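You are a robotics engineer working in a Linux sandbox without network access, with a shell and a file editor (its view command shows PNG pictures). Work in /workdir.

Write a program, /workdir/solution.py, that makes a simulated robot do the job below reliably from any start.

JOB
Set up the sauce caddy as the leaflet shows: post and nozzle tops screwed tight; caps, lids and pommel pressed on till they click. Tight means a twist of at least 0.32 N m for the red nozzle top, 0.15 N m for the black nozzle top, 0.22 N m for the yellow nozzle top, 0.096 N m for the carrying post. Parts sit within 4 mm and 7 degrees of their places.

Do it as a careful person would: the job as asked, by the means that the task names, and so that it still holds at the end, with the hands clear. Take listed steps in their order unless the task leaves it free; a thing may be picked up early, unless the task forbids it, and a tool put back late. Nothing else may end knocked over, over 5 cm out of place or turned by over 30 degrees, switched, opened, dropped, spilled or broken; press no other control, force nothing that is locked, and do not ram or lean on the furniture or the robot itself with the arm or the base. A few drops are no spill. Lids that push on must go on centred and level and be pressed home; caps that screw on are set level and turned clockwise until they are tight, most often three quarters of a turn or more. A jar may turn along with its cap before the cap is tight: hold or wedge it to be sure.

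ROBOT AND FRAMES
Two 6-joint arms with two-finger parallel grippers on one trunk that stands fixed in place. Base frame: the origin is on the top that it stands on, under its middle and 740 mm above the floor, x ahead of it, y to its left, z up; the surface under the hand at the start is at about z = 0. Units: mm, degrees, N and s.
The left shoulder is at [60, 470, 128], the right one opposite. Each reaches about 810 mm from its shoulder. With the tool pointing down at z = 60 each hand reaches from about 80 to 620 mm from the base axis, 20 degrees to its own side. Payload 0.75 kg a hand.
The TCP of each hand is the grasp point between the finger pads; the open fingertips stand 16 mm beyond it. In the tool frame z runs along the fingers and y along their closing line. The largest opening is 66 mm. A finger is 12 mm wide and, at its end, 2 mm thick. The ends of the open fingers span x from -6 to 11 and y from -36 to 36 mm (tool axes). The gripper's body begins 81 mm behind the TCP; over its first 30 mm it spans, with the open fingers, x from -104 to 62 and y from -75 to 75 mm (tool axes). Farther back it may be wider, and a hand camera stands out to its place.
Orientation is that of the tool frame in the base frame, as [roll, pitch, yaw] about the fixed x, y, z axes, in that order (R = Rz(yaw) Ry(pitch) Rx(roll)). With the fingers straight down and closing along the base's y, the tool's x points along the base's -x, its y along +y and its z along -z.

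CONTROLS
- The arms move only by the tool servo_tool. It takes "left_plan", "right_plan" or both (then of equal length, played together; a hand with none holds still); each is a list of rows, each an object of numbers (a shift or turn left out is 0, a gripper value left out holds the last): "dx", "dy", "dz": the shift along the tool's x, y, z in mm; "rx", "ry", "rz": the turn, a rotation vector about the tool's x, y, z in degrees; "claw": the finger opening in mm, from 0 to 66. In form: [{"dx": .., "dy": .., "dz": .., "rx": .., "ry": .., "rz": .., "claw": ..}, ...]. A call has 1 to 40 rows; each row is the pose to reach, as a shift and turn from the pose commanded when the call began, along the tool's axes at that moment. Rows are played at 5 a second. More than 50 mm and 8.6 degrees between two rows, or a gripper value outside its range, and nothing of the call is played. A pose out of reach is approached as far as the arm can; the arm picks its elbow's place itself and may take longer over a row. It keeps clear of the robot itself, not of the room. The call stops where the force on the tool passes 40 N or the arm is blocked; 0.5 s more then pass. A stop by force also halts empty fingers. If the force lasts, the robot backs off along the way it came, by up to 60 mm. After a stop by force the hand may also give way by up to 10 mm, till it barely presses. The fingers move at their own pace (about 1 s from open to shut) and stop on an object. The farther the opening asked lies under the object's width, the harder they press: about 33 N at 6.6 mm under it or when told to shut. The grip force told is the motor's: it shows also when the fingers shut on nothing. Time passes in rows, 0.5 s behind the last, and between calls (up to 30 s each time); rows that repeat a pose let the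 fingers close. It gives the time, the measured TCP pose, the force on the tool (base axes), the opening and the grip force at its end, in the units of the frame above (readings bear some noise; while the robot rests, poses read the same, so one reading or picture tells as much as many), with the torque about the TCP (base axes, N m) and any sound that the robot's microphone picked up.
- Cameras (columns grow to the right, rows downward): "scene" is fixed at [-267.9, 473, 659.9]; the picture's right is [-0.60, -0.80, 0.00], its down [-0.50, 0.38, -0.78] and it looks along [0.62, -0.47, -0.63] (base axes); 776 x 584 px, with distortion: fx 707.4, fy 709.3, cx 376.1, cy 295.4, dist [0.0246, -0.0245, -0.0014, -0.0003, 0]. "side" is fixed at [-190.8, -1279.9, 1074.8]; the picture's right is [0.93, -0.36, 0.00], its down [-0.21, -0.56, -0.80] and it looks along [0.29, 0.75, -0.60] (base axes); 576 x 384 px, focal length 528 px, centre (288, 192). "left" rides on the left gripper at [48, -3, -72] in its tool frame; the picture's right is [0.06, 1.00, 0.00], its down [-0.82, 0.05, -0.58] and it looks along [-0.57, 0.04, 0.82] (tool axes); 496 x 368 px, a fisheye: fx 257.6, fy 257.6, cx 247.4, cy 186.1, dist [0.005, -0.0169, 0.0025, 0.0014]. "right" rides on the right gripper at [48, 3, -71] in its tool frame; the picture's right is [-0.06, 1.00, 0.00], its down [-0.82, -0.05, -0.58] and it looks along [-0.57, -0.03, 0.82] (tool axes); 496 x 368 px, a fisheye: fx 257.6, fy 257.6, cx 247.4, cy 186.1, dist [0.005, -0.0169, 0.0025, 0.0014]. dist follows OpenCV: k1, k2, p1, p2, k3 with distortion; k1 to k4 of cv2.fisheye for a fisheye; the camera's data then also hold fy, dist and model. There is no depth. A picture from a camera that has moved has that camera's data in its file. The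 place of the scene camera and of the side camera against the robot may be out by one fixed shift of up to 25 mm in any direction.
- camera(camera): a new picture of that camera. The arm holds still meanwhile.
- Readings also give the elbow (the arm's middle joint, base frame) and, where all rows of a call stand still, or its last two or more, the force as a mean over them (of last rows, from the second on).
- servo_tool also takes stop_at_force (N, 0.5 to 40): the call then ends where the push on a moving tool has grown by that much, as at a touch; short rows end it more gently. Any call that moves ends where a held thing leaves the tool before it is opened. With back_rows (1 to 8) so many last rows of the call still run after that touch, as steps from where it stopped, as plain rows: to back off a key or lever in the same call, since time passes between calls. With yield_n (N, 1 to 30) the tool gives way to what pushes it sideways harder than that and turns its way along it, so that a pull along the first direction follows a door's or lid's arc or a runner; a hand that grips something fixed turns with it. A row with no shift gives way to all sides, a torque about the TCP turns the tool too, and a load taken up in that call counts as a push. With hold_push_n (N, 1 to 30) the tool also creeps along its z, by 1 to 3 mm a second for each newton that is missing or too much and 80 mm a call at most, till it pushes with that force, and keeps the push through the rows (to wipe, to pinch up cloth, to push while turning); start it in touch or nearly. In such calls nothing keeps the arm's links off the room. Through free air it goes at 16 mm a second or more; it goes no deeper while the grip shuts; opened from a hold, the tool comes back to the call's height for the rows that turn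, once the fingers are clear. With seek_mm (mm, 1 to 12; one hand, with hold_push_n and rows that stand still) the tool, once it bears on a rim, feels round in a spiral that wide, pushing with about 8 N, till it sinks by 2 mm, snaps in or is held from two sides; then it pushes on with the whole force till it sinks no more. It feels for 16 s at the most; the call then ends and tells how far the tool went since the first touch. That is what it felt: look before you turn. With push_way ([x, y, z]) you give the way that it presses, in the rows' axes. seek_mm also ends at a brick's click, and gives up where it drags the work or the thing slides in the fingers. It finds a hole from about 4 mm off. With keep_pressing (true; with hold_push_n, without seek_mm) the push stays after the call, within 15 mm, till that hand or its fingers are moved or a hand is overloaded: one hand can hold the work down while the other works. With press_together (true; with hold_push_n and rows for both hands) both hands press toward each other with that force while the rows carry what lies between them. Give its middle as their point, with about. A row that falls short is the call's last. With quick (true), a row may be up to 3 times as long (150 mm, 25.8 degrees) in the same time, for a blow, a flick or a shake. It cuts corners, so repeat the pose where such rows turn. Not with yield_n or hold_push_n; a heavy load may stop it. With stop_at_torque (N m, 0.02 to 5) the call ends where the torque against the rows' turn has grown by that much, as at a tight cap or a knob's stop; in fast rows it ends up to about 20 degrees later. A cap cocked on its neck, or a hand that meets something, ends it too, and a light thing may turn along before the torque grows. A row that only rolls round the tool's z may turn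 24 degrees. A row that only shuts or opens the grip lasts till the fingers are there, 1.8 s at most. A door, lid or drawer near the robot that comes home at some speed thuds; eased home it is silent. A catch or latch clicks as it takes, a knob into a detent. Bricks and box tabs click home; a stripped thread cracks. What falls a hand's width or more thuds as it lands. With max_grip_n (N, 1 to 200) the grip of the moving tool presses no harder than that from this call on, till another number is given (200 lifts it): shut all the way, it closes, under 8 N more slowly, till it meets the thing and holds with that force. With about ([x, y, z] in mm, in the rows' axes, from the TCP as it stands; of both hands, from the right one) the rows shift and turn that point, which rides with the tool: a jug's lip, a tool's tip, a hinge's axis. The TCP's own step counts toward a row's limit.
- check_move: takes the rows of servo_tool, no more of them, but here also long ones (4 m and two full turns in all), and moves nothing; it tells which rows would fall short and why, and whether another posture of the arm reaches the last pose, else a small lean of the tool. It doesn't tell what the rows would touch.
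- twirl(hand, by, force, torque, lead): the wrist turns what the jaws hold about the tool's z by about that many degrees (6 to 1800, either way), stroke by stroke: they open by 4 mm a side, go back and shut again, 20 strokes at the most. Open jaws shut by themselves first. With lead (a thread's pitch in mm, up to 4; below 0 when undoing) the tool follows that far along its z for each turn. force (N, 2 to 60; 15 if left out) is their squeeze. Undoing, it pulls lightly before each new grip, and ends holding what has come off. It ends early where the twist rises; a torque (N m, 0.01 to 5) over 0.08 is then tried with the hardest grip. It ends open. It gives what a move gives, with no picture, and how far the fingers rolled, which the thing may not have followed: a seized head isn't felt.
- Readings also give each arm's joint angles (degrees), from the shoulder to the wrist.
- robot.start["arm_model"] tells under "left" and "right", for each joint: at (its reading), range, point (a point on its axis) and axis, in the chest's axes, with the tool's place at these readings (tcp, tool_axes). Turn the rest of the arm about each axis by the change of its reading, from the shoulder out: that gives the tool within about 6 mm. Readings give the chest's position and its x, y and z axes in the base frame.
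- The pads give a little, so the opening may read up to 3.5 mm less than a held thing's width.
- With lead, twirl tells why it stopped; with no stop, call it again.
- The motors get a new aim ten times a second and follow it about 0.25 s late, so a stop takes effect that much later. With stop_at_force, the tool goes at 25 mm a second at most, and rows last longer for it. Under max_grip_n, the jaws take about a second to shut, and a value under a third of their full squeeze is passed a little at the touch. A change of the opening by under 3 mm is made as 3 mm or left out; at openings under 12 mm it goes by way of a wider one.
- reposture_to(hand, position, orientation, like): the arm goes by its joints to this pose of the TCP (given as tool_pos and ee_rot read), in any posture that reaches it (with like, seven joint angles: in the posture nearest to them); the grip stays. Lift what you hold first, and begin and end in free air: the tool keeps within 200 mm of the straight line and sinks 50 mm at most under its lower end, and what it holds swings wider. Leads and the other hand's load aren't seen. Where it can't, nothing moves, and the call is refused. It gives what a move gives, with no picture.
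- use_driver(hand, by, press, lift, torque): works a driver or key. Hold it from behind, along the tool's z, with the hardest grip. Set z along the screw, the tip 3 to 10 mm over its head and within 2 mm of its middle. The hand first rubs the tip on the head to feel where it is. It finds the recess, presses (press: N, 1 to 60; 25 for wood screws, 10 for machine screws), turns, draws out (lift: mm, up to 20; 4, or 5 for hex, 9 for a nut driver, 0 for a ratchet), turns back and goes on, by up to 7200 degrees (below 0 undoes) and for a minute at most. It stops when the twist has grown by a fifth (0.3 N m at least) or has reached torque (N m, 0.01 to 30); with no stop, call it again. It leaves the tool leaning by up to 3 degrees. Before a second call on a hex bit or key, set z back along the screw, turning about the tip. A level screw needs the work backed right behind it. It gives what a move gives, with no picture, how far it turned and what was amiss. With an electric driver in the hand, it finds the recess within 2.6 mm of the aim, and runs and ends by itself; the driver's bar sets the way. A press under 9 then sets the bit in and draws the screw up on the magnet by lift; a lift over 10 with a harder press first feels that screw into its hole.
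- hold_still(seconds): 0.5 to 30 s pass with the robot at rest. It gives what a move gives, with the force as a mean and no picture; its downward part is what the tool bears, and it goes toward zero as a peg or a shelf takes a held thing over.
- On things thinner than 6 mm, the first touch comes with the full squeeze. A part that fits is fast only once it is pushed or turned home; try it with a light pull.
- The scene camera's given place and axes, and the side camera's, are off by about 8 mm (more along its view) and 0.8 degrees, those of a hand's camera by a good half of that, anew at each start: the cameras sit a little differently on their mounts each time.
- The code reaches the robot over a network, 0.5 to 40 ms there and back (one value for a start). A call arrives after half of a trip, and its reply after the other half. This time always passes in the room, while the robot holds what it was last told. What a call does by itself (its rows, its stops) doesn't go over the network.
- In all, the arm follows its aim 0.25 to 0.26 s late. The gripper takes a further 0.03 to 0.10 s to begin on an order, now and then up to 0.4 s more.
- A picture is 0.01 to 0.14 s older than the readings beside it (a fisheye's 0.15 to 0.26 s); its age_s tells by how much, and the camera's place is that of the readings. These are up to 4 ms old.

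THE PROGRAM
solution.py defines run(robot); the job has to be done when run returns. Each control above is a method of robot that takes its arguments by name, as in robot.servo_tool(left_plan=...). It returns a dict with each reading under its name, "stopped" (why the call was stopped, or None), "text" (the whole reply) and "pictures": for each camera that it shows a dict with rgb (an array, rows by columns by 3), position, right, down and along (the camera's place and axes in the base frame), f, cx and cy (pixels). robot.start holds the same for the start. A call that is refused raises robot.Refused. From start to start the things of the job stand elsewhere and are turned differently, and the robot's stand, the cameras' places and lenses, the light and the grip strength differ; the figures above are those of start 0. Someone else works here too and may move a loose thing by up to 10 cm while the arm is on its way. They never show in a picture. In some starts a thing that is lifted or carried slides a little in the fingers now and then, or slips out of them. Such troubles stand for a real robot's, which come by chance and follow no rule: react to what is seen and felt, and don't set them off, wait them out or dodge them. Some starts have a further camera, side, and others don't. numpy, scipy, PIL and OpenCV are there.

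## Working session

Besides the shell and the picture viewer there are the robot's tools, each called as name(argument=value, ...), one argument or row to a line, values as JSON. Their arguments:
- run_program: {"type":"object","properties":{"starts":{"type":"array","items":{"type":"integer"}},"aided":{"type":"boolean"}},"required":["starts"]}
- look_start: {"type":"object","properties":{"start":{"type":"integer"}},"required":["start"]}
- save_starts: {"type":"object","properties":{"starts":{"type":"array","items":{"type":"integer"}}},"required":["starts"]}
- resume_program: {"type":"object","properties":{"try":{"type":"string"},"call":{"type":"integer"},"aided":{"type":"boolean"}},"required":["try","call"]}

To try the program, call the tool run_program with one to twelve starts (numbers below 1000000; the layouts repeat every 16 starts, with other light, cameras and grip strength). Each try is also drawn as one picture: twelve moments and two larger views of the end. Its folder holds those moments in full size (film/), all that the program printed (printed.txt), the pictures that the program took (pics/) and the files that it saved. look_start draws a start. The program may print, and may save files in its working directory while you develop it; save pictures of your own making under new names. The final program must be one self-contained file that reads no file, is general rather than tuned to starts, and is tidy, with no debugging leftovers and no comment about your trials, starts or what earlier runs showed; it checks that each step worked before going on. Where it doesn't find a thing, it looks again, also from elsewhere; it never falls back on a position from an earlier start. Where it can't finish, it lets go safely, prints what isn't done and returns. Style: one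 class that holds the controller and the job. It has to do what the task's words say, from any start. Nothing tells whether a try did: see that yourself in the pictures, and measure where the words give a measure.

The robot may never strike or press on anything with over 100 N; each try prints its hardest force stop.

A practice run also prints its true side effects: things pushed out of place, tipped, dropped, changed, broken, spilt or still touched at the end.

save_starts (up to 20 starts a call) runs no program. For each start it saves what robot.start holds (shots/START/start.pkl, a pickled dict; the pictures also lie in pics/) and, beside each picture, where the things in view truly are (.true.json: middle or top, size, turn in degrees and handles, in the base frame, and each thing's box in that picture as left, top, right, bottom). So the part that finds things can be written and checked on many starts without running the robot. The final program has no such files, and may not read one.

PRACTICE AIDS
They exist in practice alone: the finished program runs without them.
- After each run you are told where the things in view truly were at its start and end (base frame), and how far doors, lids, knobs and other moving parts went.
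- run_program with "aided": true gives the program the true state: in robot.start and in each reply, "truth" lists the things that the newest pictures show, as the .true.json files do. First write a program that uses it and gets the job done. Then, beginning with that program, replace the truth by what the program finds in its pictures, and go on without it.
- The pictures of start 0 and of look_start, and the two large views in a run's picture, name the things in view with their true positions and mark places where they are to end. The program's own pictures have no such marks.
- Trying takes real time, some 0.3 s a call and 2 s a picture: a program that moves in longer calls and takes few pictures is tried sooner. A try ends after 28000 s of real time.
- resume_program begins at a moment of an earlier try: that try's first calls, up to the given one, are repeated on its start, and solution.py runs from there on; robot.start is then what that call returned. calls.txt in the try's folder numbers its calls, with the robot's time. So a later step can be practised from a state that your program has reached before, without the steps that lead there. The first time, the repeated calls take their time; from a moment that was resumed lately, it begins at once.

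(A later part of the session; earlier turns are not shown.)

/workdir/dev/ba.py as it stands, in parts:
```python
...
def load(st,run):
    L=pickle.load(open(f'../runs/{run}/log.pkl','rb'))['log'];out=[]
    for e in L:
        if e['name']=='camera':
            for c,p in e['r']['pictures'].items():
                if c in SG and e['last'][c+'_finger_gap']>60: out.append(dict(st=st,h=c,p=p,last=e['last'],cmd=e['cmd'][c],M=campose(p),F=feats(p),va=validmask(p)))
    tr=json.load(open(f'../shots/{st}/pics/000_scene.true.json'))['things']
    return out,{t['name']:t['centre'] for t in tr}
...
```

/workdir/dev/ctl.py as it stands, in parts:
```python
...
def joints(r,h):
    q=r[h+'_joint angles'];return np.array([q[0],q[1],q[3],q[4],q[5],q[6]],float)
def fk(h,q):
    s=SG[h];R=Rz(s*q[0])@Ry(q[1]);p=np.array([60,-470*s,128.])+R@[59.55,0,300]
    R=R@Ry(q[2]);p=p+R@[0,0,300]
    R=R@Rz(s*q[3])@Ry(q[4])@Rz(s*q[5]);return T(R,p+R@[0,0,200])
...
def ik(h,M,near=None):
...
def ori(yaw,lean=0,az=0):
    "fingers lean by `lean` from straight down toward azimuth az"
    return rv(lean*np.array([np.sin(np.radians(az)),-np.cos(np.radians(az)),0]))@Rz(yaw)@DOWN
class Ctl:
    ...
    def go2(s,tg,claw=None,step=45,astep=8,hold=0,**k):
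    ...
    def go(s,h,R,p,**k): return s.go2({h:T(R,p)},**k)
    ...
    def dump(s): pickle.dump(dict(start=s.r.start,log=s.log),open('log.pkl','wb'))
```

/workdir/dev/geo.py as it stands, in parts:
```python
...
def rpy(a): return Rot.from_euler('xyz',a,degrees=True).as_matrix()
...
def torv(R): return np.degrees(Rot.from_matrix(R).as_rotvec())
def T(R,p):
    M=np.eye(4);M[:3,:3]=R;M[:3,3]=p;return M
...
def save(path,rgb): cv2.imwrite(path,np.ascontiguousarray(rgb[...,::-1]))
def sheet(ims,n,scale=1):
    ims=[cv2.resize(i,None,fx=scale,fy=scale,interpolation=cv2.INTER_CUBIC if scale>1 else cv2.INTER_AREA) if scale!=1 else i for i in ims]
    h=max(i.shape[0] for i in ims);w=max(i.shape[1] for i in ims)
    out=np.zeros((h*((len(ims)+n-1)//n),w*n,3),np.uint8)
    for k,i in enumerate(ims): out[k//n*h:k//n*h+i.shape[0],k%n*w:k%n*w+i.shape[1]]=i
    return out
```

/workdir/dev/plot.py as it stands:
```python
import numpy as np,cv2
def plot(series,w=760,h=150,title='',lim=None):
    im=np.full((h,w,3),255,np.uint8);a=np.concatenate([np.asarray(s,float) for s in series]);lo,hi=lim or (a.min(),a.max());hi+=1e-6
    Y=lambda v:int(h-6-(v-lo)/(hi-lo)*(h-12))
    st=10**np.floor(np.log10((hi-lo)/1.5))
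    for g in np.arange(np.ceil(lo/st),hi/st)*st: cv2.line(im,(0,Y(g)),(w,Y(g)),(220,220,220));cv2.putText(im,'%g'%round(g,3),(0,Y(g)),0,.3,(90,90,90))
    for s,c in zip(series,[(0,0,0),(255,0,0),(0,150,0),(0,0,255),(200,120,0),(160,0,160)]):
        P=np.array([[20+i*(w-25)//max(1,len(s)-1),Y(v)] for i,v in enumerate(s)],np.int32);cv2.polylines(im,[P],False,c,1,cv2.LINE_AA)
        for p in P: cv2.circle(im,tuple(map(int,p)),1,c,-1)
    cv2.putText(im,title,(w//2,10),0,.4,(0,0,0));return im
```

run_program(
  starts=[10],
)

```text
start 10: the program ran to its end; ended at 100 s after 117 calls; force stops 0; side effects: none; picture: runs/007_start10/film.png
truly, at the start (base frame, mm): red squeeze bottle middle [476.0, 393.0, 57.0], turned -156.0 degrees; black squeeze bottle middle [431.0, 245.0, 66.0], turned -123.0 degrees; yellow squeeze bottle middle [141.0, 250.0, 57.0], turned 120.0 degrees; green relish pot middle [393.0, -280.0, 31.0], turned -7.0 degrees; relish spoon middle [427.0, 60.0, 60.0], turned -90.0 degrees; orange relish pot middle [227.0, -275.0, 31.0], turned -90.0 degrees; relish spoon middle [427.0, 10.0, 60.0], turned -90.0 degrees; blue relish pot middle [317.0, -275.0, 31.0], turned -90.0 degrees; relish spoon middle [427.0, -40.0, 60.0], turned -90.0 degrees; red nozzle top middle [345.0, 288.0, 31.0], turned -80.0 degrees; red tip cap middle [143.0, 49.0, 7.0], turned 19.0 degrees; black nozzle top middle [227.0, 218.0, 31.0], turned -90.0 degrees; black tip cap middle [315.0, 373.0, 7.0], turned 158.0 degrees; yellow nozzle top middle [317.0, 218.0, 31.0], turned -90.0 degrees; yellow tip cap middle [391.0, 172.0, 16.0], turned -68.0 degrees; green pot lid middle [227.0, -392.0, 15.0], turned -22.0 degrees
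truly, at the end (base frame, mm): red squeeze bottle middle [476.0, 393.0, 57.0], turned -156.0 degrees; black squeeze bottle middle [431.0, 245.0, 66.0], turned -123.0 degrees; yellow squeeze bottle middle [141.0, 250.0, 57.0], turned 120.0 degrees; green relish pot middle [393.0, -280.0, 31.0], turned -7.0 degrees; relish spoon middle [427.0, 60.0, 60.0], turned -90.0 degrees; orange relish pot middle [227.0, -275.0, 31.0], turned -90.0 degrees; relish spoon middle [427.0, 10.0, 60.0], turned -90.0 degrees; blue relish pot middle [317.0, -275.0, 31.0], turned -90.0 degrees; relish spoon middle [427.0, -40.0, 60.0], turned -90.0 degrees; red nozzle top middle [345.0, 288.0, 31.0], turned -80.0 degrees; red tip cap middle [143.0, 49.0, 7.0], turned 19.0 degrees; black nozzle top middle [227.0, 218.0, 31.0], turned -90.0 degrees; black tip cap middle [315.0, 373.0, 7.0], turned 158.0 degrees; yellow nozzle top middle [317.0, 218.0, 31.0], turned -90.0 degrees; yellow tip cap middle [391.0, 172.0, 16.0], turned -68.0 degrees; green pot lid middle [227.0, -392.0, 15.0], turned -22.0 degrees
```

```bash
cd /workdir/dev; rm -f ../tmp/a.png; python3 -c "
from ctl import *
from plot import *
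ims=[]
L=pickle.load(open(f'../runs/007_start10/log.pkl','rb'))['log'][1:]
Q=np.array([(joints(e['r'],'right')+ik('right',T(rpy(e['r']['right_ee_rot']),e['r']['right_tool_pos'])))/2 for e in L]);C=np.array([ik('right',e['cmd']['right']) for e in L])
n=len(Q)//2
for j in range(6):
    for s in(slice(0,n),slice(n,None)):
        c=C[s,j];ims.append(plot([(c-c[0])/2,c-Q[s,j]],title=f'j{j+1} black cmd/2, red cmd-q',h=150))
save('../tmp/a.png',sheet(ims,2))
"
```

```text
(no output)
```

View /workdir/tmp/a.png

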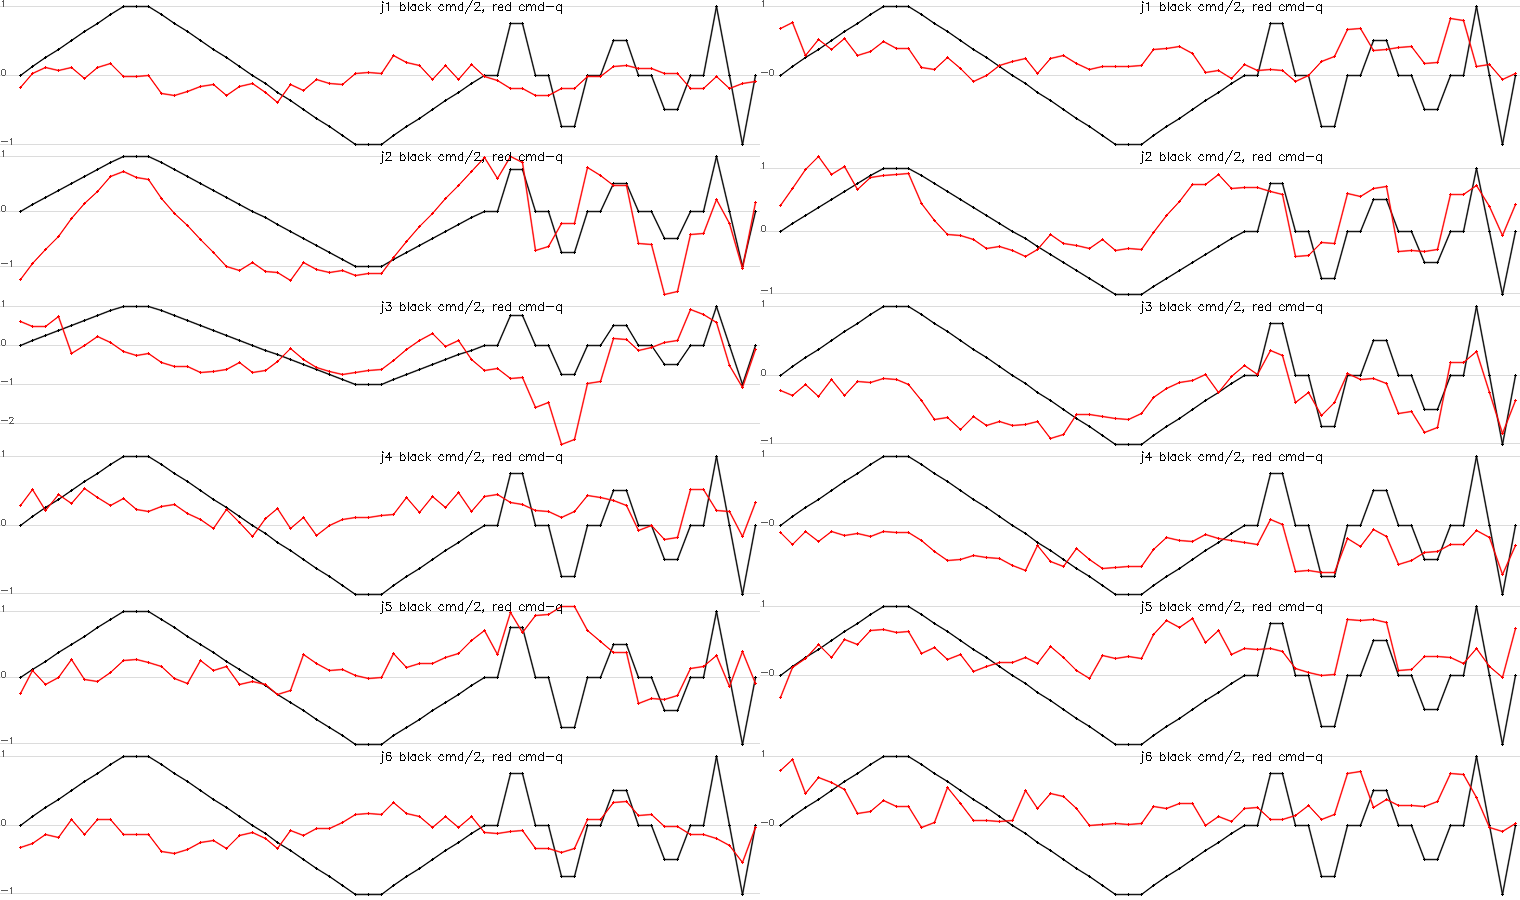

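```bash
cd /workdir/dev; rm -f ../tmp/a.png; cat >> ctl.py <<'EOF'
def jac(h,q):
    M=fk(h,q);J=np.zeros((6,6))
    for j in range(6):
        N=fk(h,q+.01*np.eye(6)[j]);J[:3,j]=(N[:3,3]-M[:3,3])/np.radians(.01)/1000;J[3:,j]=torv(N[:3,:3]@M[:3,:3].T)/.01
    return J
def torq(r,h): return -jac(h,joints(r,h)).T@np.r_[r[h+'_force'],r[h+'_moment']]
EOF
python3 -c "
from ctl import *
from plot import *
np.set_printoptions(suppress=True,precision=2,linewidth=150)
ims=[]
L=pickle.load(open(f'../runs/007_start10/log.pkl','rb'))['log'][1:]
Q=np.array([(joints(e['r'],'right')+ik('right',T(rpy(e['r']['right_ee_rot']),e['r']['right_tool_pos'])))/2 for e in L]);C=np.array([ik('right',e['cmd']['right']) for e in L])
Tq=np.array([torq(e['r'],'right') for e in L])
n=len(Q)//2
for j in range(6):
    for s in(slice(0,n),slice(n,None)):
        c=C[s,j];k=abs(Tq[s,j]).max();ims.append(plot([(c-c[0])/2,c-Q[s,j],Tq[s,j]/k],title=f'j{j+1} black cmd/2, red cmd-q, green tau/{k:.2f}',h=150))
save('../tmp/a.png',sheet(ims,2))
for e in L[n:n+14]: print(np.array(e['r']['right_tool_pos'])-e['cmd']['right'][:3,3],e['r']['right_force'],e['r']['right_moment'],joints(e['r'],'right'))
"
```

```text
[ 0.  -3.5  1.1] [7.2, 6.2, 1.7] [-0.24, 0.15, 0.02] [ 38.3 -15.  121.    0.1  74.2   8.2]
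[ 0.64 -2.88  1.92] [6.0, 3.1, 1.2] [-0.2, 0.14, 0.05] [ 38.5 -15.  121.3   0.5  74.    8.3]
[ 0.6  -0.74  4.  ] [2.2, 1.6, 1.7] [0.18, -0.19, 0.01] [ 39.2 -15.1 121.4   0.6  74.1   9. ]
[ 0.67 -1.26  4.14] [0.4, 0.4, 2.9] [0.05, -0.21, 0.03] [ 39.2 -15.  121.8   1.   74.2   9. ]
[ 1.05 -0.84  3.74] [-0.8, -0.7, 2.1] [0.05, -0.19, 0.02] [ 39.6 -14.5 121.8   1.1  74.6   9.3]
[ 1.35 -1.2   3.2 ] [0.7, -0.8, 2.1] [0.03, -0.1, 0.04] [ 39.7 -14.4 122.3   1.4  74.6   9.7]
[ 1.16 -0.12  2.62] [-0.5, -0.4, 0.8] [0.18, -0.18, 0.05] [ 40.2 -13.7 122.3   1.6  74.9  10.3]
[1.88 0.49 3.31] [2.3, 0.7, 3.6] [0.02, -0.19, 0.03] [ 40.4 -13.7 122.6   1.9  75.   10.5]
[2.82 0.03 3.55] [-0.2, -0.5, 3.0] [0.12, -0.19, 0.04] [ 40.5 -13.5 122.8   2.1  75.2  10.6]
[2.02 0.03 3.55] [1.0, 0.2, 2.9] [0.05, -0.09, 0.0] [ 40.6 -13.5 122.8   2.1  75.2  10.7]
[ 1.92 -0.07  3.45] [1.0, -0.3, 3.6] [0.08, -0.15, 0.01] [ 40.6 -13.5 122.9   2.1  75.2  10.7]
[-0.72 -0.11  0.41] [-0.1, -0.4, 0.0] [-0.01, 0.18, -0.05] [ 40.6 -13.3 122.9   2.   75.3  10.7]
[-1.94 -0.42 -2.28] [-1.3, -0.8, -2.9] [-0.08, 0.26, -0.05] [ 40.4 -13.3 122.9   1.9  75.   10.4]
[-2.05 -1.2  -3.1 ] [-1.6, -1.2, -3.5] [-0.09, 0.2, 0.0] [ 40.  -13.3 122.6   1.8  74.9   9.7]
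```

View /workdir/tmp/a.png

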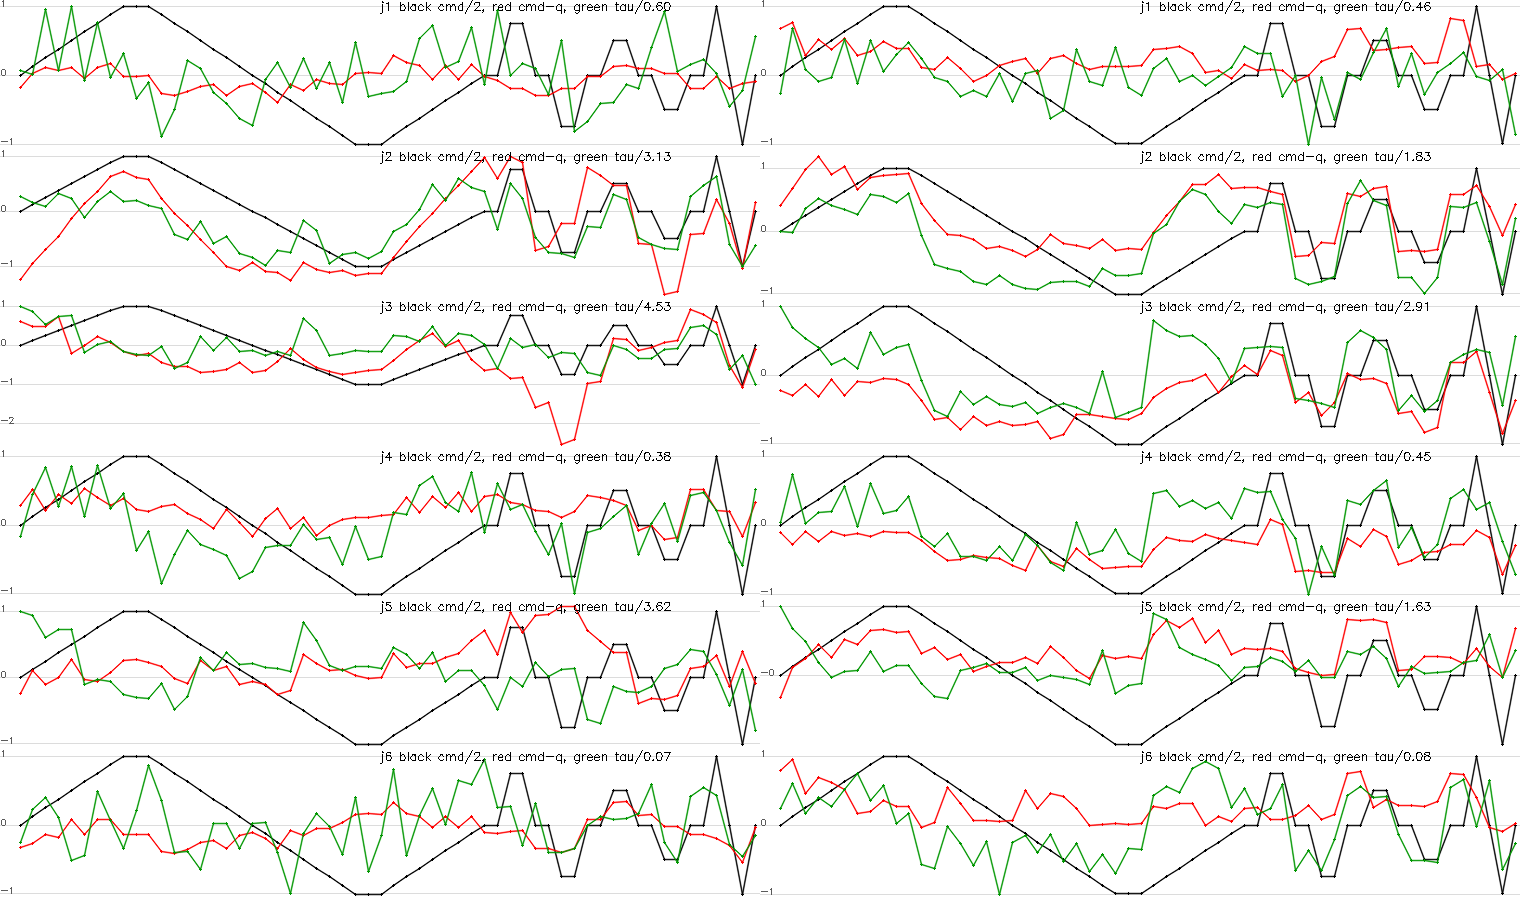

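```bash
cd /workdir
cat > solution.py <<'EOF'
import sys; sys.path.insert(0,'/workdir/dev')
from ctl import *
def run(robot):
    c=Ctl(robot); sys.stdout=open('out.txt','w')
    c.go2({'left':T(ori(0),[260,400,260])})
    h='right'; R=ori(90)
    p=np.array([60.,0,230]); R=ori(60); p=np.array([295.,-63,200]); u=np.array([-.866,.5,0]); z=np.array([0,0,-1.])
    c.go(h,R,p,hold=2)
    for d,n,rows in [(u*.3,16,1),(u*-1,14,1),(u*3,10,1),(z*.4,16,1),(z*1,14,1),(z*3,10,1),(z*3,8,4),(z*10,6,1),(z*-10,6,5)]:
        for i in range(n):
            p=p+d; c.go(h,R,p,step=np.linalg.norm(d)/rows*1.001)
    c.dump()
EOF
```

```text
(no output)
```

run_program(
  starts=[4],
)

```text
start 4: the program ran to its end; ended at 87 s after 102 calls; force stops 0; side effects: none; picture: runs/008_start4/film.png
truly, at the start (base frame, mm): red squeeze bottle middle [456.0, 384.0, 57.0], turned 64.0 degrees; black squeeze bottle middle [407.0, 295.0, 66.0], turned -90.0 degrees; yellow squeeze bottle middle [223.0, 368.0, 57.0], turned 129.0 degrees; green relish pot middle [385.0, -294.0, 31.0], turned 19.0 degrees; relish spoon middle [427.0, 60.0, 60.0], turned -90.0 degrees; orange relish pot middle [209.0, -277.0, 31.0], turned 119.0 degrees; relish spoon middle [427.0, 10.0, 60.0], turned -90.0 degrees; blue relish pot middle [298.0, -287.0, 31.0], turned 21.0 degrees; relish spoon middle [427.0, -40.0, 60.0], turned -90.0 degrees; red nozzle top middle [381.0, 209.0, 31.0], turned 64.0 degrees; red tip cap middle [193.0, 155.0, 16.0], turned 167.0 degrees; black nozzle top middle [207.0, 239.0, 31.0], turned -56.0 degrees; black tip cap middle [419.0, 130.0, 16.0], turned 92.0 degrees; yellow nozzle top middle [317.0, 218.0, 31.0], turned -90.0 degrees; yellow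 tip cap middle [438.0, 176.0, 16.0], turned 1.0 degrees; green pot lid middle [227.0, -375.0, 15.0], turned -90.0 degrees
truly, at the end (base frame, mm): red squeeze bottle middle [456.0, 384.0, 57.0], turned 64.0 degrees; black squeeze bottle middle [407.0, 295.0, 66.0], turned -90.0 degrees; yellow squeeze bottle middle [223.0, 368.0, 57.0], turned 129.0 degrees; green relish pot middle [385.0, -294.0, 31.0], turned 19.0 degrees; relish spoon middle [427.0, 60.0, 60.0], turned -90.0 degrees; orange relish pot middle [209.0, -277.0, 31.0], turned 119.0 degrees; relish spoon middle [427.0, 10.0, 60.0], turned -90.0 degrees; blue relish pot middle [298.0, -287.0, 31.0], turned 21.0 degrees; relish spoon middle [427.0, -40.0, 60.0], turned -90.0 degrees; red nozzle top middle [381.0, 209.0, 31.0], turned 64.0 degrees; red tip cap middle [193.0, 155.0, 16.0], turned 167.0 degrees; black nozzle top middle [207.0, 239.0, 31.0], turned -56.0 degrees; black tip cap middle [419.0, 130.0, 16.0], turned 92.0 degrees; yellow nozzle top middle [317.0, 218.0, 31.0], turned -90.0 degrees; yellow tip cap middle [438.0, 176.0, 16.0], turned 1.0 degrees; green pot lid middle [227.0, -375.0, 15.0], turned -90.0 degrees
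```

```bash
cd /workdir/dev; rm -f ../tmp/a.png; python3 -c "
from ctl import *
from plot import *
L=pickle.load(open(f'../runs/008_start4/log.pkl','rb'))['log'][1:]
B=np.array([[-.866,.5,0],[.5,.866,0],[0,0,1]])
E=np.array([B@(e['r']['right_tool_pos']-e['cmd']['right'][:3,3]) for e in L]);W=np.array([B@torv(rpy(e['r']['right_ee_rot'])@e['cmd']['right'][:3,:3].T) for e in L])
F=np.array([B@e['r']['right_force'] for e in L])
save('../tmp/a.png',sheet([plot(E.T,1500,330,'err tang(black) rad(red) z(green); 16x.3u,14x-1u,10x3u,16x.4z,14x1z,10x3z,8x3z/4,6x10,6x-10/5'),plot(W.T,1500,160,'rot'),plot(F.T,1500,160,'force')],1)[:830])
"
```

```text
(no output)
```

View /workdir/tmp/a.png

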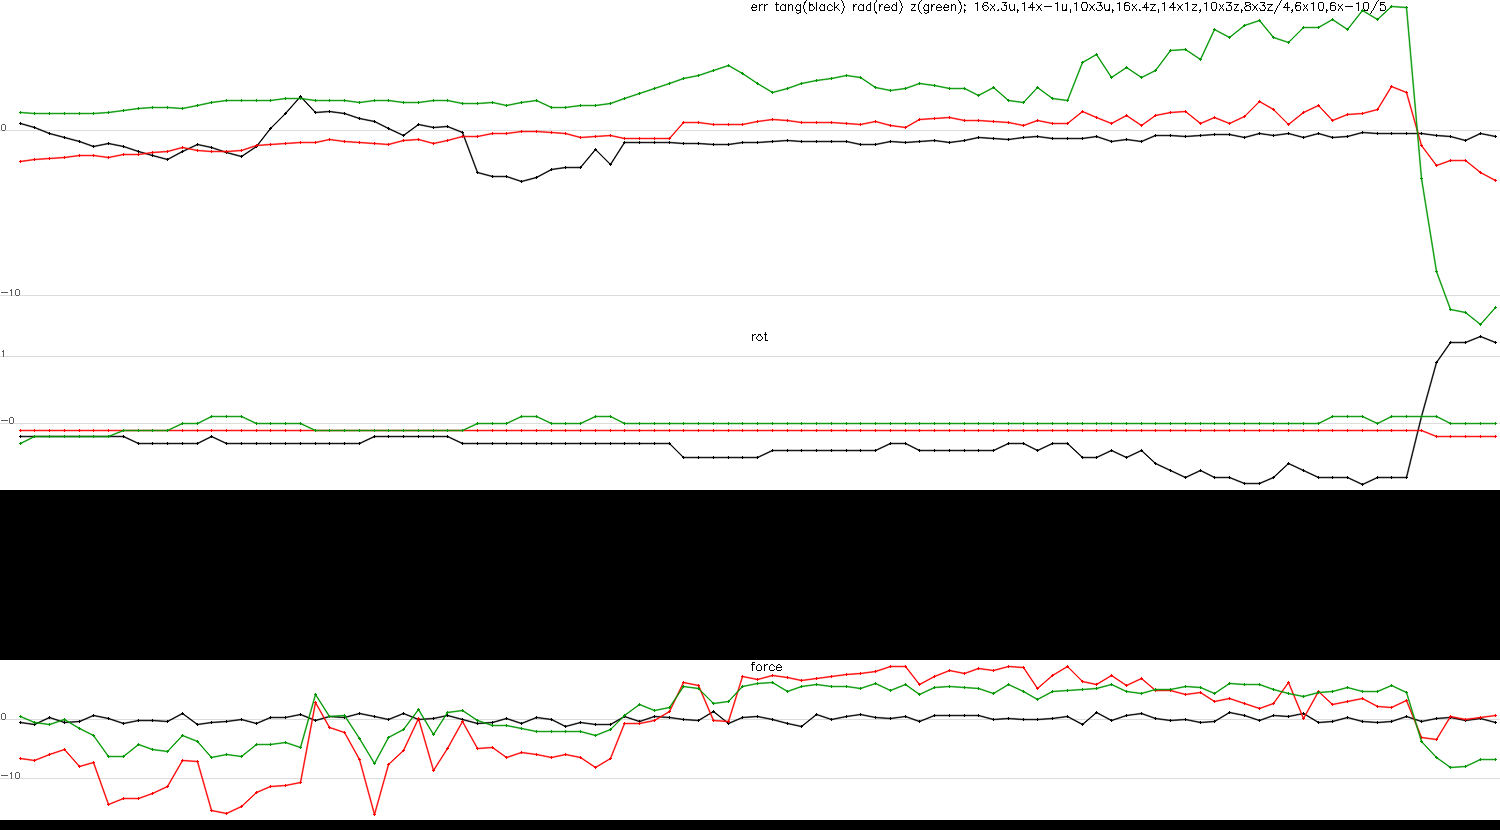

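```bash
cd /workdir; ls; ls dev runs
```

```text
dev
pics
runs
shots
solution.py
start0
tmp
dev:
__pycache__
ba.pkl
ba.py
ctl.py
edge.py
fing.pkl
geo.py
plot.py
side.pkl
t1.py
t2.py
t3.py
t4.py
t5.py
t6.py
t7.py

runs:
002_start4
003_start4
004_start10
004_start4
005_start4
006_start10
006_start4
007_start10
008_start4
```

```bash
cd /workdir/dev; cat geo.py; echo ------; cat ctl.py; echo ------; cat edge.py
```

```text
import numpy as np, cv2, pickle, json
from scipy.spatial.transform import Rotation as Rot
def rpy(a): return Rot.from_euler('xyz',a,degrees=True).as_matrix()
def rv(v): return Rot.from_rotvec(np.radians(v)).as_matrix()
def torv(R): return np.degrees(Rot.from_matrix(R).as_rotvec())
def T(R,p):
    M=np.eye(4);M[:3,:3]=R;M[:3,3]=p;return M
def inv(M):
    N=np.eye(4);N[:3,:3]=M[:3,:3].T;N[:3,3]=-M[:3,:3].T@M[:3,3];return N
def campose(p):
    R=np.array([p['right'],p['down'],p['along']],float).T
    u,s,v=np.linalg.svd(R)
    return T(u@v,p['position'])
def project(p,X,M=None):
    M=campose(p) if M is None else M
    X=np.asarray(X,float);c=(X-M[:3,3])@M[:3,:3]
    f=p['f'];fy=p.get('fy',f);d=p.get('dist',[0]*5)
    if p.get('model')=='fisheye':
        r=np.hypot(c[...,0],c[...,1])+1e-12;t=np.arctan2(r,c[...,2]);t2=t*t
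        s=t*(1+t2*(d[0]+t2*(d[1]+t2*(d[2]+t2*d[3]))))/r
        x,y=c[...,0]*s,c[...,1]*s
    else:
        a,b=c[...,0]/c[...,2],c[...,1]/c[...,2];r2=a*a+b*b
        k=1+r2*(d[0]+r2*(d[1]+r2*d[4]))
        x=a*k+2*d[2]*a*b+d[3]*(r2+2*a*a);y=b*k+d[2]*(r2+2*b*b)+2*d[3]*a*b
    return np.stack([p['cx']+f*x,p['cy']+fy*y],-1)
def ray(p,uv,M=None):
    M=campose(p) if M is None else M
    uv=np.asarray(uv,float);f=p['f'];fy=p.get('fy',f);d=p.get('dist',[0]*5)
    x=(uv[...,0]-p['cx'])/f;y=(uv[...,1]-p['cy'])/fy
    if p.get('model')=='fisheye':
        r=np.hypot(x,y)+1e-12;t=r.copy()
        for _ in range(8):
            t2=t*t;t=r/(1+t2*(d[0]+t2*(d[1]+t2*(d[2]+t2*d[3]))))
        c=np.stack([np.sin(t)*x/r,np.sin(t)*y/r,np.cos(t)],-1)
    else:
        a,b=x.copy(),y.copy()
        for _ in range(8):
            r2=a*a+b*b;k=1+r2*(d[0]+r2*(d[1]+r2*d[4]))
            a,b=(x-2*d[2]*a*b-d[3]*(r2+2*a*a))/k,(y-d[2]*(r2+2*b*b)-2*d[3]*a*b)/k
        c=np.stack([a,b,np.ones_like(a)],-1);c/=np.linalg.norm(c,axis=-1,keepdims=True)
    return c@M[:3,:3].T
def onz(p,uv,z,M=None):
    M=campose(p) if M is None else M
    d=ray(p,uv,M);return M[:3,3]+d*((z-M[2,3])/d[...,2])[...,None]
def ortho(p,z,x0,x1,y0,y1,s=1.0,M=None):
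    "top view: up = +x, left = +y"
    xs=np.arange(x1,x0,-1/s);ys=np.arange(y1,y0,-1/s)
    X,Y=np.meshgrid(xs,ys,indexing='ij')
    uv=project(p,np.stack([X,Y,np.full_like(X,z)],-1),M).astype(np.float32)
    return cv2.remap(p['rgb'],uv[...,0],uv[...,1],cv2.INTER_CUBIC)
def save(path,rgb): cv2.imwrite(path,np.ascontiguousarray(rgb[...,::-1]))
def sheet(ims,n,scale=1):
    ims=[cv2.resize(i,None,fx=scale,fy=scale,interpolation=cv2.INTER_CUBIC if scale>1 else cv2.INTER_AREA) if scale!=1 else i for i in ims]
    h=max(i.shape[0] for i in ims);w=max(i.shape[1] for i in ims)
    out=np.zeros((h*((len(ims)+n-1)//n),w*n,3),np.uint8)
    for k,i in enumerate(ims): out[k//n*h:k//n*h+i.shape[0],k%n*w:k%n*w+i.shape[1]]=i
    return out
------
import sys, time, pickle
import numpy as np
from geo import *
DOWN=np.diag([-1.,1,-1])
def Rx(a): return rv([a,0,0])
def Ry(a): return rv([0,a,0])
def Rz(a): return rv([0,0,a])
SG={'left':-1,'right':1}
LO=np.array([-175,-104,2,-175,-105,-175.]);HI=np.array([175,70,178,175,126,175.])
def joints(r,h):
    q=r[h+'_joint angles'];return np.array([q[0],q[1],q[3],q[4],q[5],q[6]],float)
def fk(h,q):
    s=SG[h];R=Rz(s*q[0])@Ry(q[1]);p=np.array([60,-470*s,128.])+R@[59.55,0,300]
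    R=R@Ry(q[2]);p=p+R@[0,0,300]
    R=R@Rz(s*q[3])@Ry(q[4])@Rz(s*q[5]);return T(R,p+R@[0,0,200])
def wrap(a): return (a+180)%360-180
def ik(h,M,near=None):
    s=SG[h];w=M[:3,3]-200*M[:3,2]-[60,-470*s,128];r=np.hypot(w[0],w[1]);d=np.hypot(r,w[2]);a=np.hypot(59.55,300);o=np.degrees(np.arctan2(59.55,300))
    c=(d*d-a*a-9e4)/(600*a)
    if c>1: return None
    e=np.degrees(np.arccos(c));q1=np.degrees(np.arctan2(w[1],w[0]))
    up=np.degrees(np.arctan2(r,w[2])-np.arctan2(300*np.sin(np.radians(e)),a+300*c))
    q2=up-o;q3=e+o;W=(Rz(q1)@Ry(q2+q3)).T@M[:3,:3]
    q5=np.degrees(np.arccos(np.clip(W[2,2],-1,1)));q4=np.degrees(np.arctan2(W[1,2],W[0,2]));q6=np.degrees(np.arctan2(W[2,1],-W[2,0]))
    A=np.array([s*q1,q2,q3,s*q4,q5,s*q6]);B=np.array([s*q1,q2,q3,wrap(s*q4+180),-q5,wrap(s*q6+180)])
    ref=0 if near is None else near[3]
    return A if abs(A[3]-ref)<=abs(B[3]-ref) else B
def ok(h,M,m=3):
    q=ik(h,M);return q is not None and q[2]>22 and (q>LO+m).all() and (q<HI-m).all()
def ori(yaw,lean=0,az=0):
    "fingers lean by `lean` from straight down toward azimuth az"
    return rv(lean*np.array([np.sin(np.radians(az)),-np.cos(np.radians(az)),0]))@Rz(yaw)@DOWN
class Ctl:
    def __init__(s,robot):
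        s.r=robot; s.last=robot.start; s.log=[]; s.cmd={h:s.pose(h) for h in SG}
    def pose(s,h): return T(rpy(s.last[h+'_ee_rot']),s.last[h+'_tool_pos'])
    def call(s,name,**k):
        t=time.time(); r=getattr(s.r,name)(**k)
        if 'left_tool_pos' in r: s.last=r
        s.log.append(dict(name=name,k=k,r=r,last=s.last,cmd={h:m.copy() for h,m in s.cmd.items()},dt=time.time()-t)); return r
    def rows(s,h,Ms,claw=None):
        out=[]
        for M in Ms:
            D=inv(s.cmd[h])@M; v=torv(D[:3,:3])
            row=dict(dx=D[0,3],dy=D[1,3],dz=D[2,3],rx=v[0],ry=v[1],rz=v[2])
            if claw is not None: row['claw']=claw
            out.append({k:float(x) for k,x in row.items()})
        return out
    def line(s,h,A,B,step=45,astep=8):
        ax=np.cross(A[:3,2],B[:3,2]);n=np.linalg.norm(ax);sw=ax/max(n,1e-9)*np.degrees(np.arctan2(n,A[:3,2]@B[:3,2]))
        tw=torv((rv(sw)@A[:3,:3]).T@B[:3,:3])[2]
        qa,qb=ik(h,A),ik(h,B)
        if qa is not None and qb is not None:
            want=SG[h]*(qb[5]-qa[5])-SG[h]*(qb[0]-qa[0]);tw+=360*np.round((want-tw)/360)
        n=int(max(1,np.ceil(np.linalg.norm(B[:3,3]-A[:3,3])/step),np.ceil(np.hypot(np.linalg.norm(sw),tw)/astep)))
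        return [T(rv(sw*k/n)@A[:3,:3]@Rz(tw*k/n),A[:3,3]+(B[:3,3]-A[:3,3])*k/n) for k in range(1,n+1)]
    def go2(s,tg,claw=None,step=45,astep=8,hold=0,**k):
        Ms={h:s.line(h,s.cmd[h],B,step,astep) for h,B in tg.items()};n=max(len(m) for m in Ms.values())+hold
        Ms={h:m+[m[-1]]*(n-len(m)) for h,m in Ms.items()}
        for i in range(0,n,20):
            plan={h+'_plan':s.rows(h,m[i:i+20],claw) for h,m in Ms.items()}
            for h,m in Ms.items(): s.cmd[h]=m[i:i+20][-1]
            r=s.call('servo_tool',**plan,**k)
            if r['stopped'] or 'out of reach' in r['text']:
                print('STOP',r['stopped'],s.notes())
                for h in Ms: s.cmd[h]=s.pose(h)
                break
        return r
    def notes(s): return [l for l in s.last['text'].split('\n') if not l.startswith(('left_','right_','chest','clock','stopped')) and 'joints allow' not in l]
    def go(s,h,R,p,**k): return s.go2({h:T(R,p)},**k)
    def err(s,h):
        M=s.pose(h); return (M[:3,3]-s.cmd[h][:3,3]).round(1), torv(M[:3,:3]@s.cmd[h][:3,:3].T).round(1)
    def pic(s,c): return s.call('camera',camera=c)['pictures'][c]
    def dump(s): pickle.dump(dict(start=s.r.start,log=s.log),open('log.pkl','wb'))
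def jac(h,q):
    M=fk(h,q);J=np.zeros((6,6))
    for j in range(6):
        N=fk(h,q+.01*np.eye(6)[j]);J[:3,j]=(N[:3,3]-M[:3,3])/np.radians(.01)/1000;J[3:,j]=torv(N[:3,:3]@M[:3,:3].T)/.01
    return J
def torq(r,h): return -jac(h,joints(r,h)).T@np.r_[r[h+'_force'],r[h+'_moment']]
------
from ctl import *
ANG=np.linspace(0,2*np.pi,40,endpoint=False);UC=np.c_[np.cos(ANG),np.sin(ANG)]
def lathe(prof,x=0,y=0,z=0): return np.vstack([np.c_[UC*r+[x,y],np.full(len(UC),z+h)] for r,h in prof])
def box(x0,x1,y0,y1,z0,z1): return np.array([[x,y,z] for x in(x0,x1) for y in(y0,y1) for z in(z0,z1)],float)
def hull(V,C,axis=None,px=3.0,f=257.6):
    "outline samples (i,j,t) of convex V seen from C"
    D=V-C;a=D.mean(0) if axis is None else np.array(axis,float);a=a/np.linalg.norm(a)
    u=np.cross(a,[.3,.9,.2]);u/=np.linalg.norm(u);v=np.cross(a,u)
    w=D@a
    if w.min()<=1: return None
    P=np.c_[D@u,D@v]/w[:,None]
    I=cv2.convexHull((P*1000).astype(np.float32),returnPoints=False)[:,0];J=np.roll(I,-1)
    N=D/np.linalg.norm(D,axis=1)[:,None];ln=np.linalg.norm(N[I]-N[J],axis=1)*f
    cum=np.r_[0,np.cumsum(ln)];s=np.arange(px/2,cum[-1],px);k=np.searchsorted(cum,s)-1
    return I[k],J[k],(s-cum[k])/ln[k]
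def pts(V,h): return V[h[0]]*(1-h[2])[:,None]+V[h[1]]*h[2][:,None]
def normals(p,M,V,h):
    X=pts(V,h);t=V[h[1]]-V[h[0]];t/=np.linalg.norm(t,axis=1)[:,None]
    uv=project(p,X,M);d=project(p,X+t*.1,M)-uv;d/=np.linalg.norm(d,axis=1)[:,None]+1e-12
    return X,uv,np.c_[d[:,1],-d[:,0]]
def search(F,valid,uv,n,L,thr):
    s=np.arange(-L-2,L+2.01,.5);g=(uv[:,None]+s[None,:,None]*n[:,None]).astype(np.float32)
    pr=cv2.remap(F,g[...,0],g[...,1],cv2.INTER_LINEAR);va=cv2.remap(valid,g[...,0],g[...,1],cv2.INTER_NEAREST)>0
    d=(pr[:,:-8]+pr[:,1:-7]+pr[:,2:-6]+.6*pr[:,3:-5]-.6*pr[:,5:-3]-pr[:,6:-2]-pr[:,7:-1]-pr[:,8:])/3.6
    d=np.where(va[:,:-8]&va[:,8:],d,0);s=s[4:-4]
    k=np.argmax(d*np.exp(-.5*(s/(L*1.2))**2),1);i=np.arange(len(k))
    for _ in range(2):
        k=np.clip(k,1,len(s)-2);k=k+(d[i,k+1]>d[i,k]).astype(int)-(d[i,k-1]>d[i,k]).astype(int)
    good=(k>0)&(k<len(s)-1);k=np.clip(k,1,len(s)-2)
    a,b,c=d[i,k-1],d[i,k],d[i,k+1];off=s[k]+.25*np.clip((a-c)/(a-2*b+c-1e-9),-2,2)
    return off,good&(b>thr)&(a>0)&(c>0)
def feats(p):
    I=cv2.GaussianBlur(p['rgb'].astype(np.float32),(0,0),.5);R,G,B=I[...,0],I[...,1],I[...,2]
    y=(R+G)/2-B
    return dict(tray=y,plate=-y,green=G-R,blue=B-R,orange=R-G,red=R-G,yellow=y,black=-(R+G+B)/6)
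def validmask(p):
    I=cv2.GaussianBlur(p['rgb'],(0,0),1).astype(int)
    dark=((I.max(2)<62)&(np.ptp(I,axis=2)<16)).astype(np.uint8)
    if p.get('model')=='fisheye':
        n,lab,st,_=cv2.connectedComponentsWithStats(dark);big=np.zeros_like(dark)
        for k in range(1,n):
            x,y,w,h,a=st[k]
            if a>60 and (x==0 or y==0 or x+w==dark.shape[1] or y+h==dark.shape[0]): big[lab==k]=1
        dark=big
    v=1-cv2.dilate(dark,np.ones((5,5),np.uint8));v[:2]=v[-2:]=0;v[:,:2]=v[:,-2:]=0
    return v
def step(M,d):
    "d: shift, then turn (deg) about the camera centre, base axes"
    return T(rv(d[3:])@M[:3,:3],M[:3,3]+d[:3])
def draw(p,M,curves,k=1.6,col=(255,0,255),im=None):
    if im is None: im=cv2.resize(p['rgb'],None,fx=k,fy=k,interpolation=cv2.INTER_CUBIC)
    for X in curves:
        for u in (project(p,X,M)+.5)*k-.5:
            if abs(u).max()<5000: cv2.circle(im,(int(u[0]*16),int(u[1]*16)),8,col,-1,cv2.LINE_AA,4)
    return im
```

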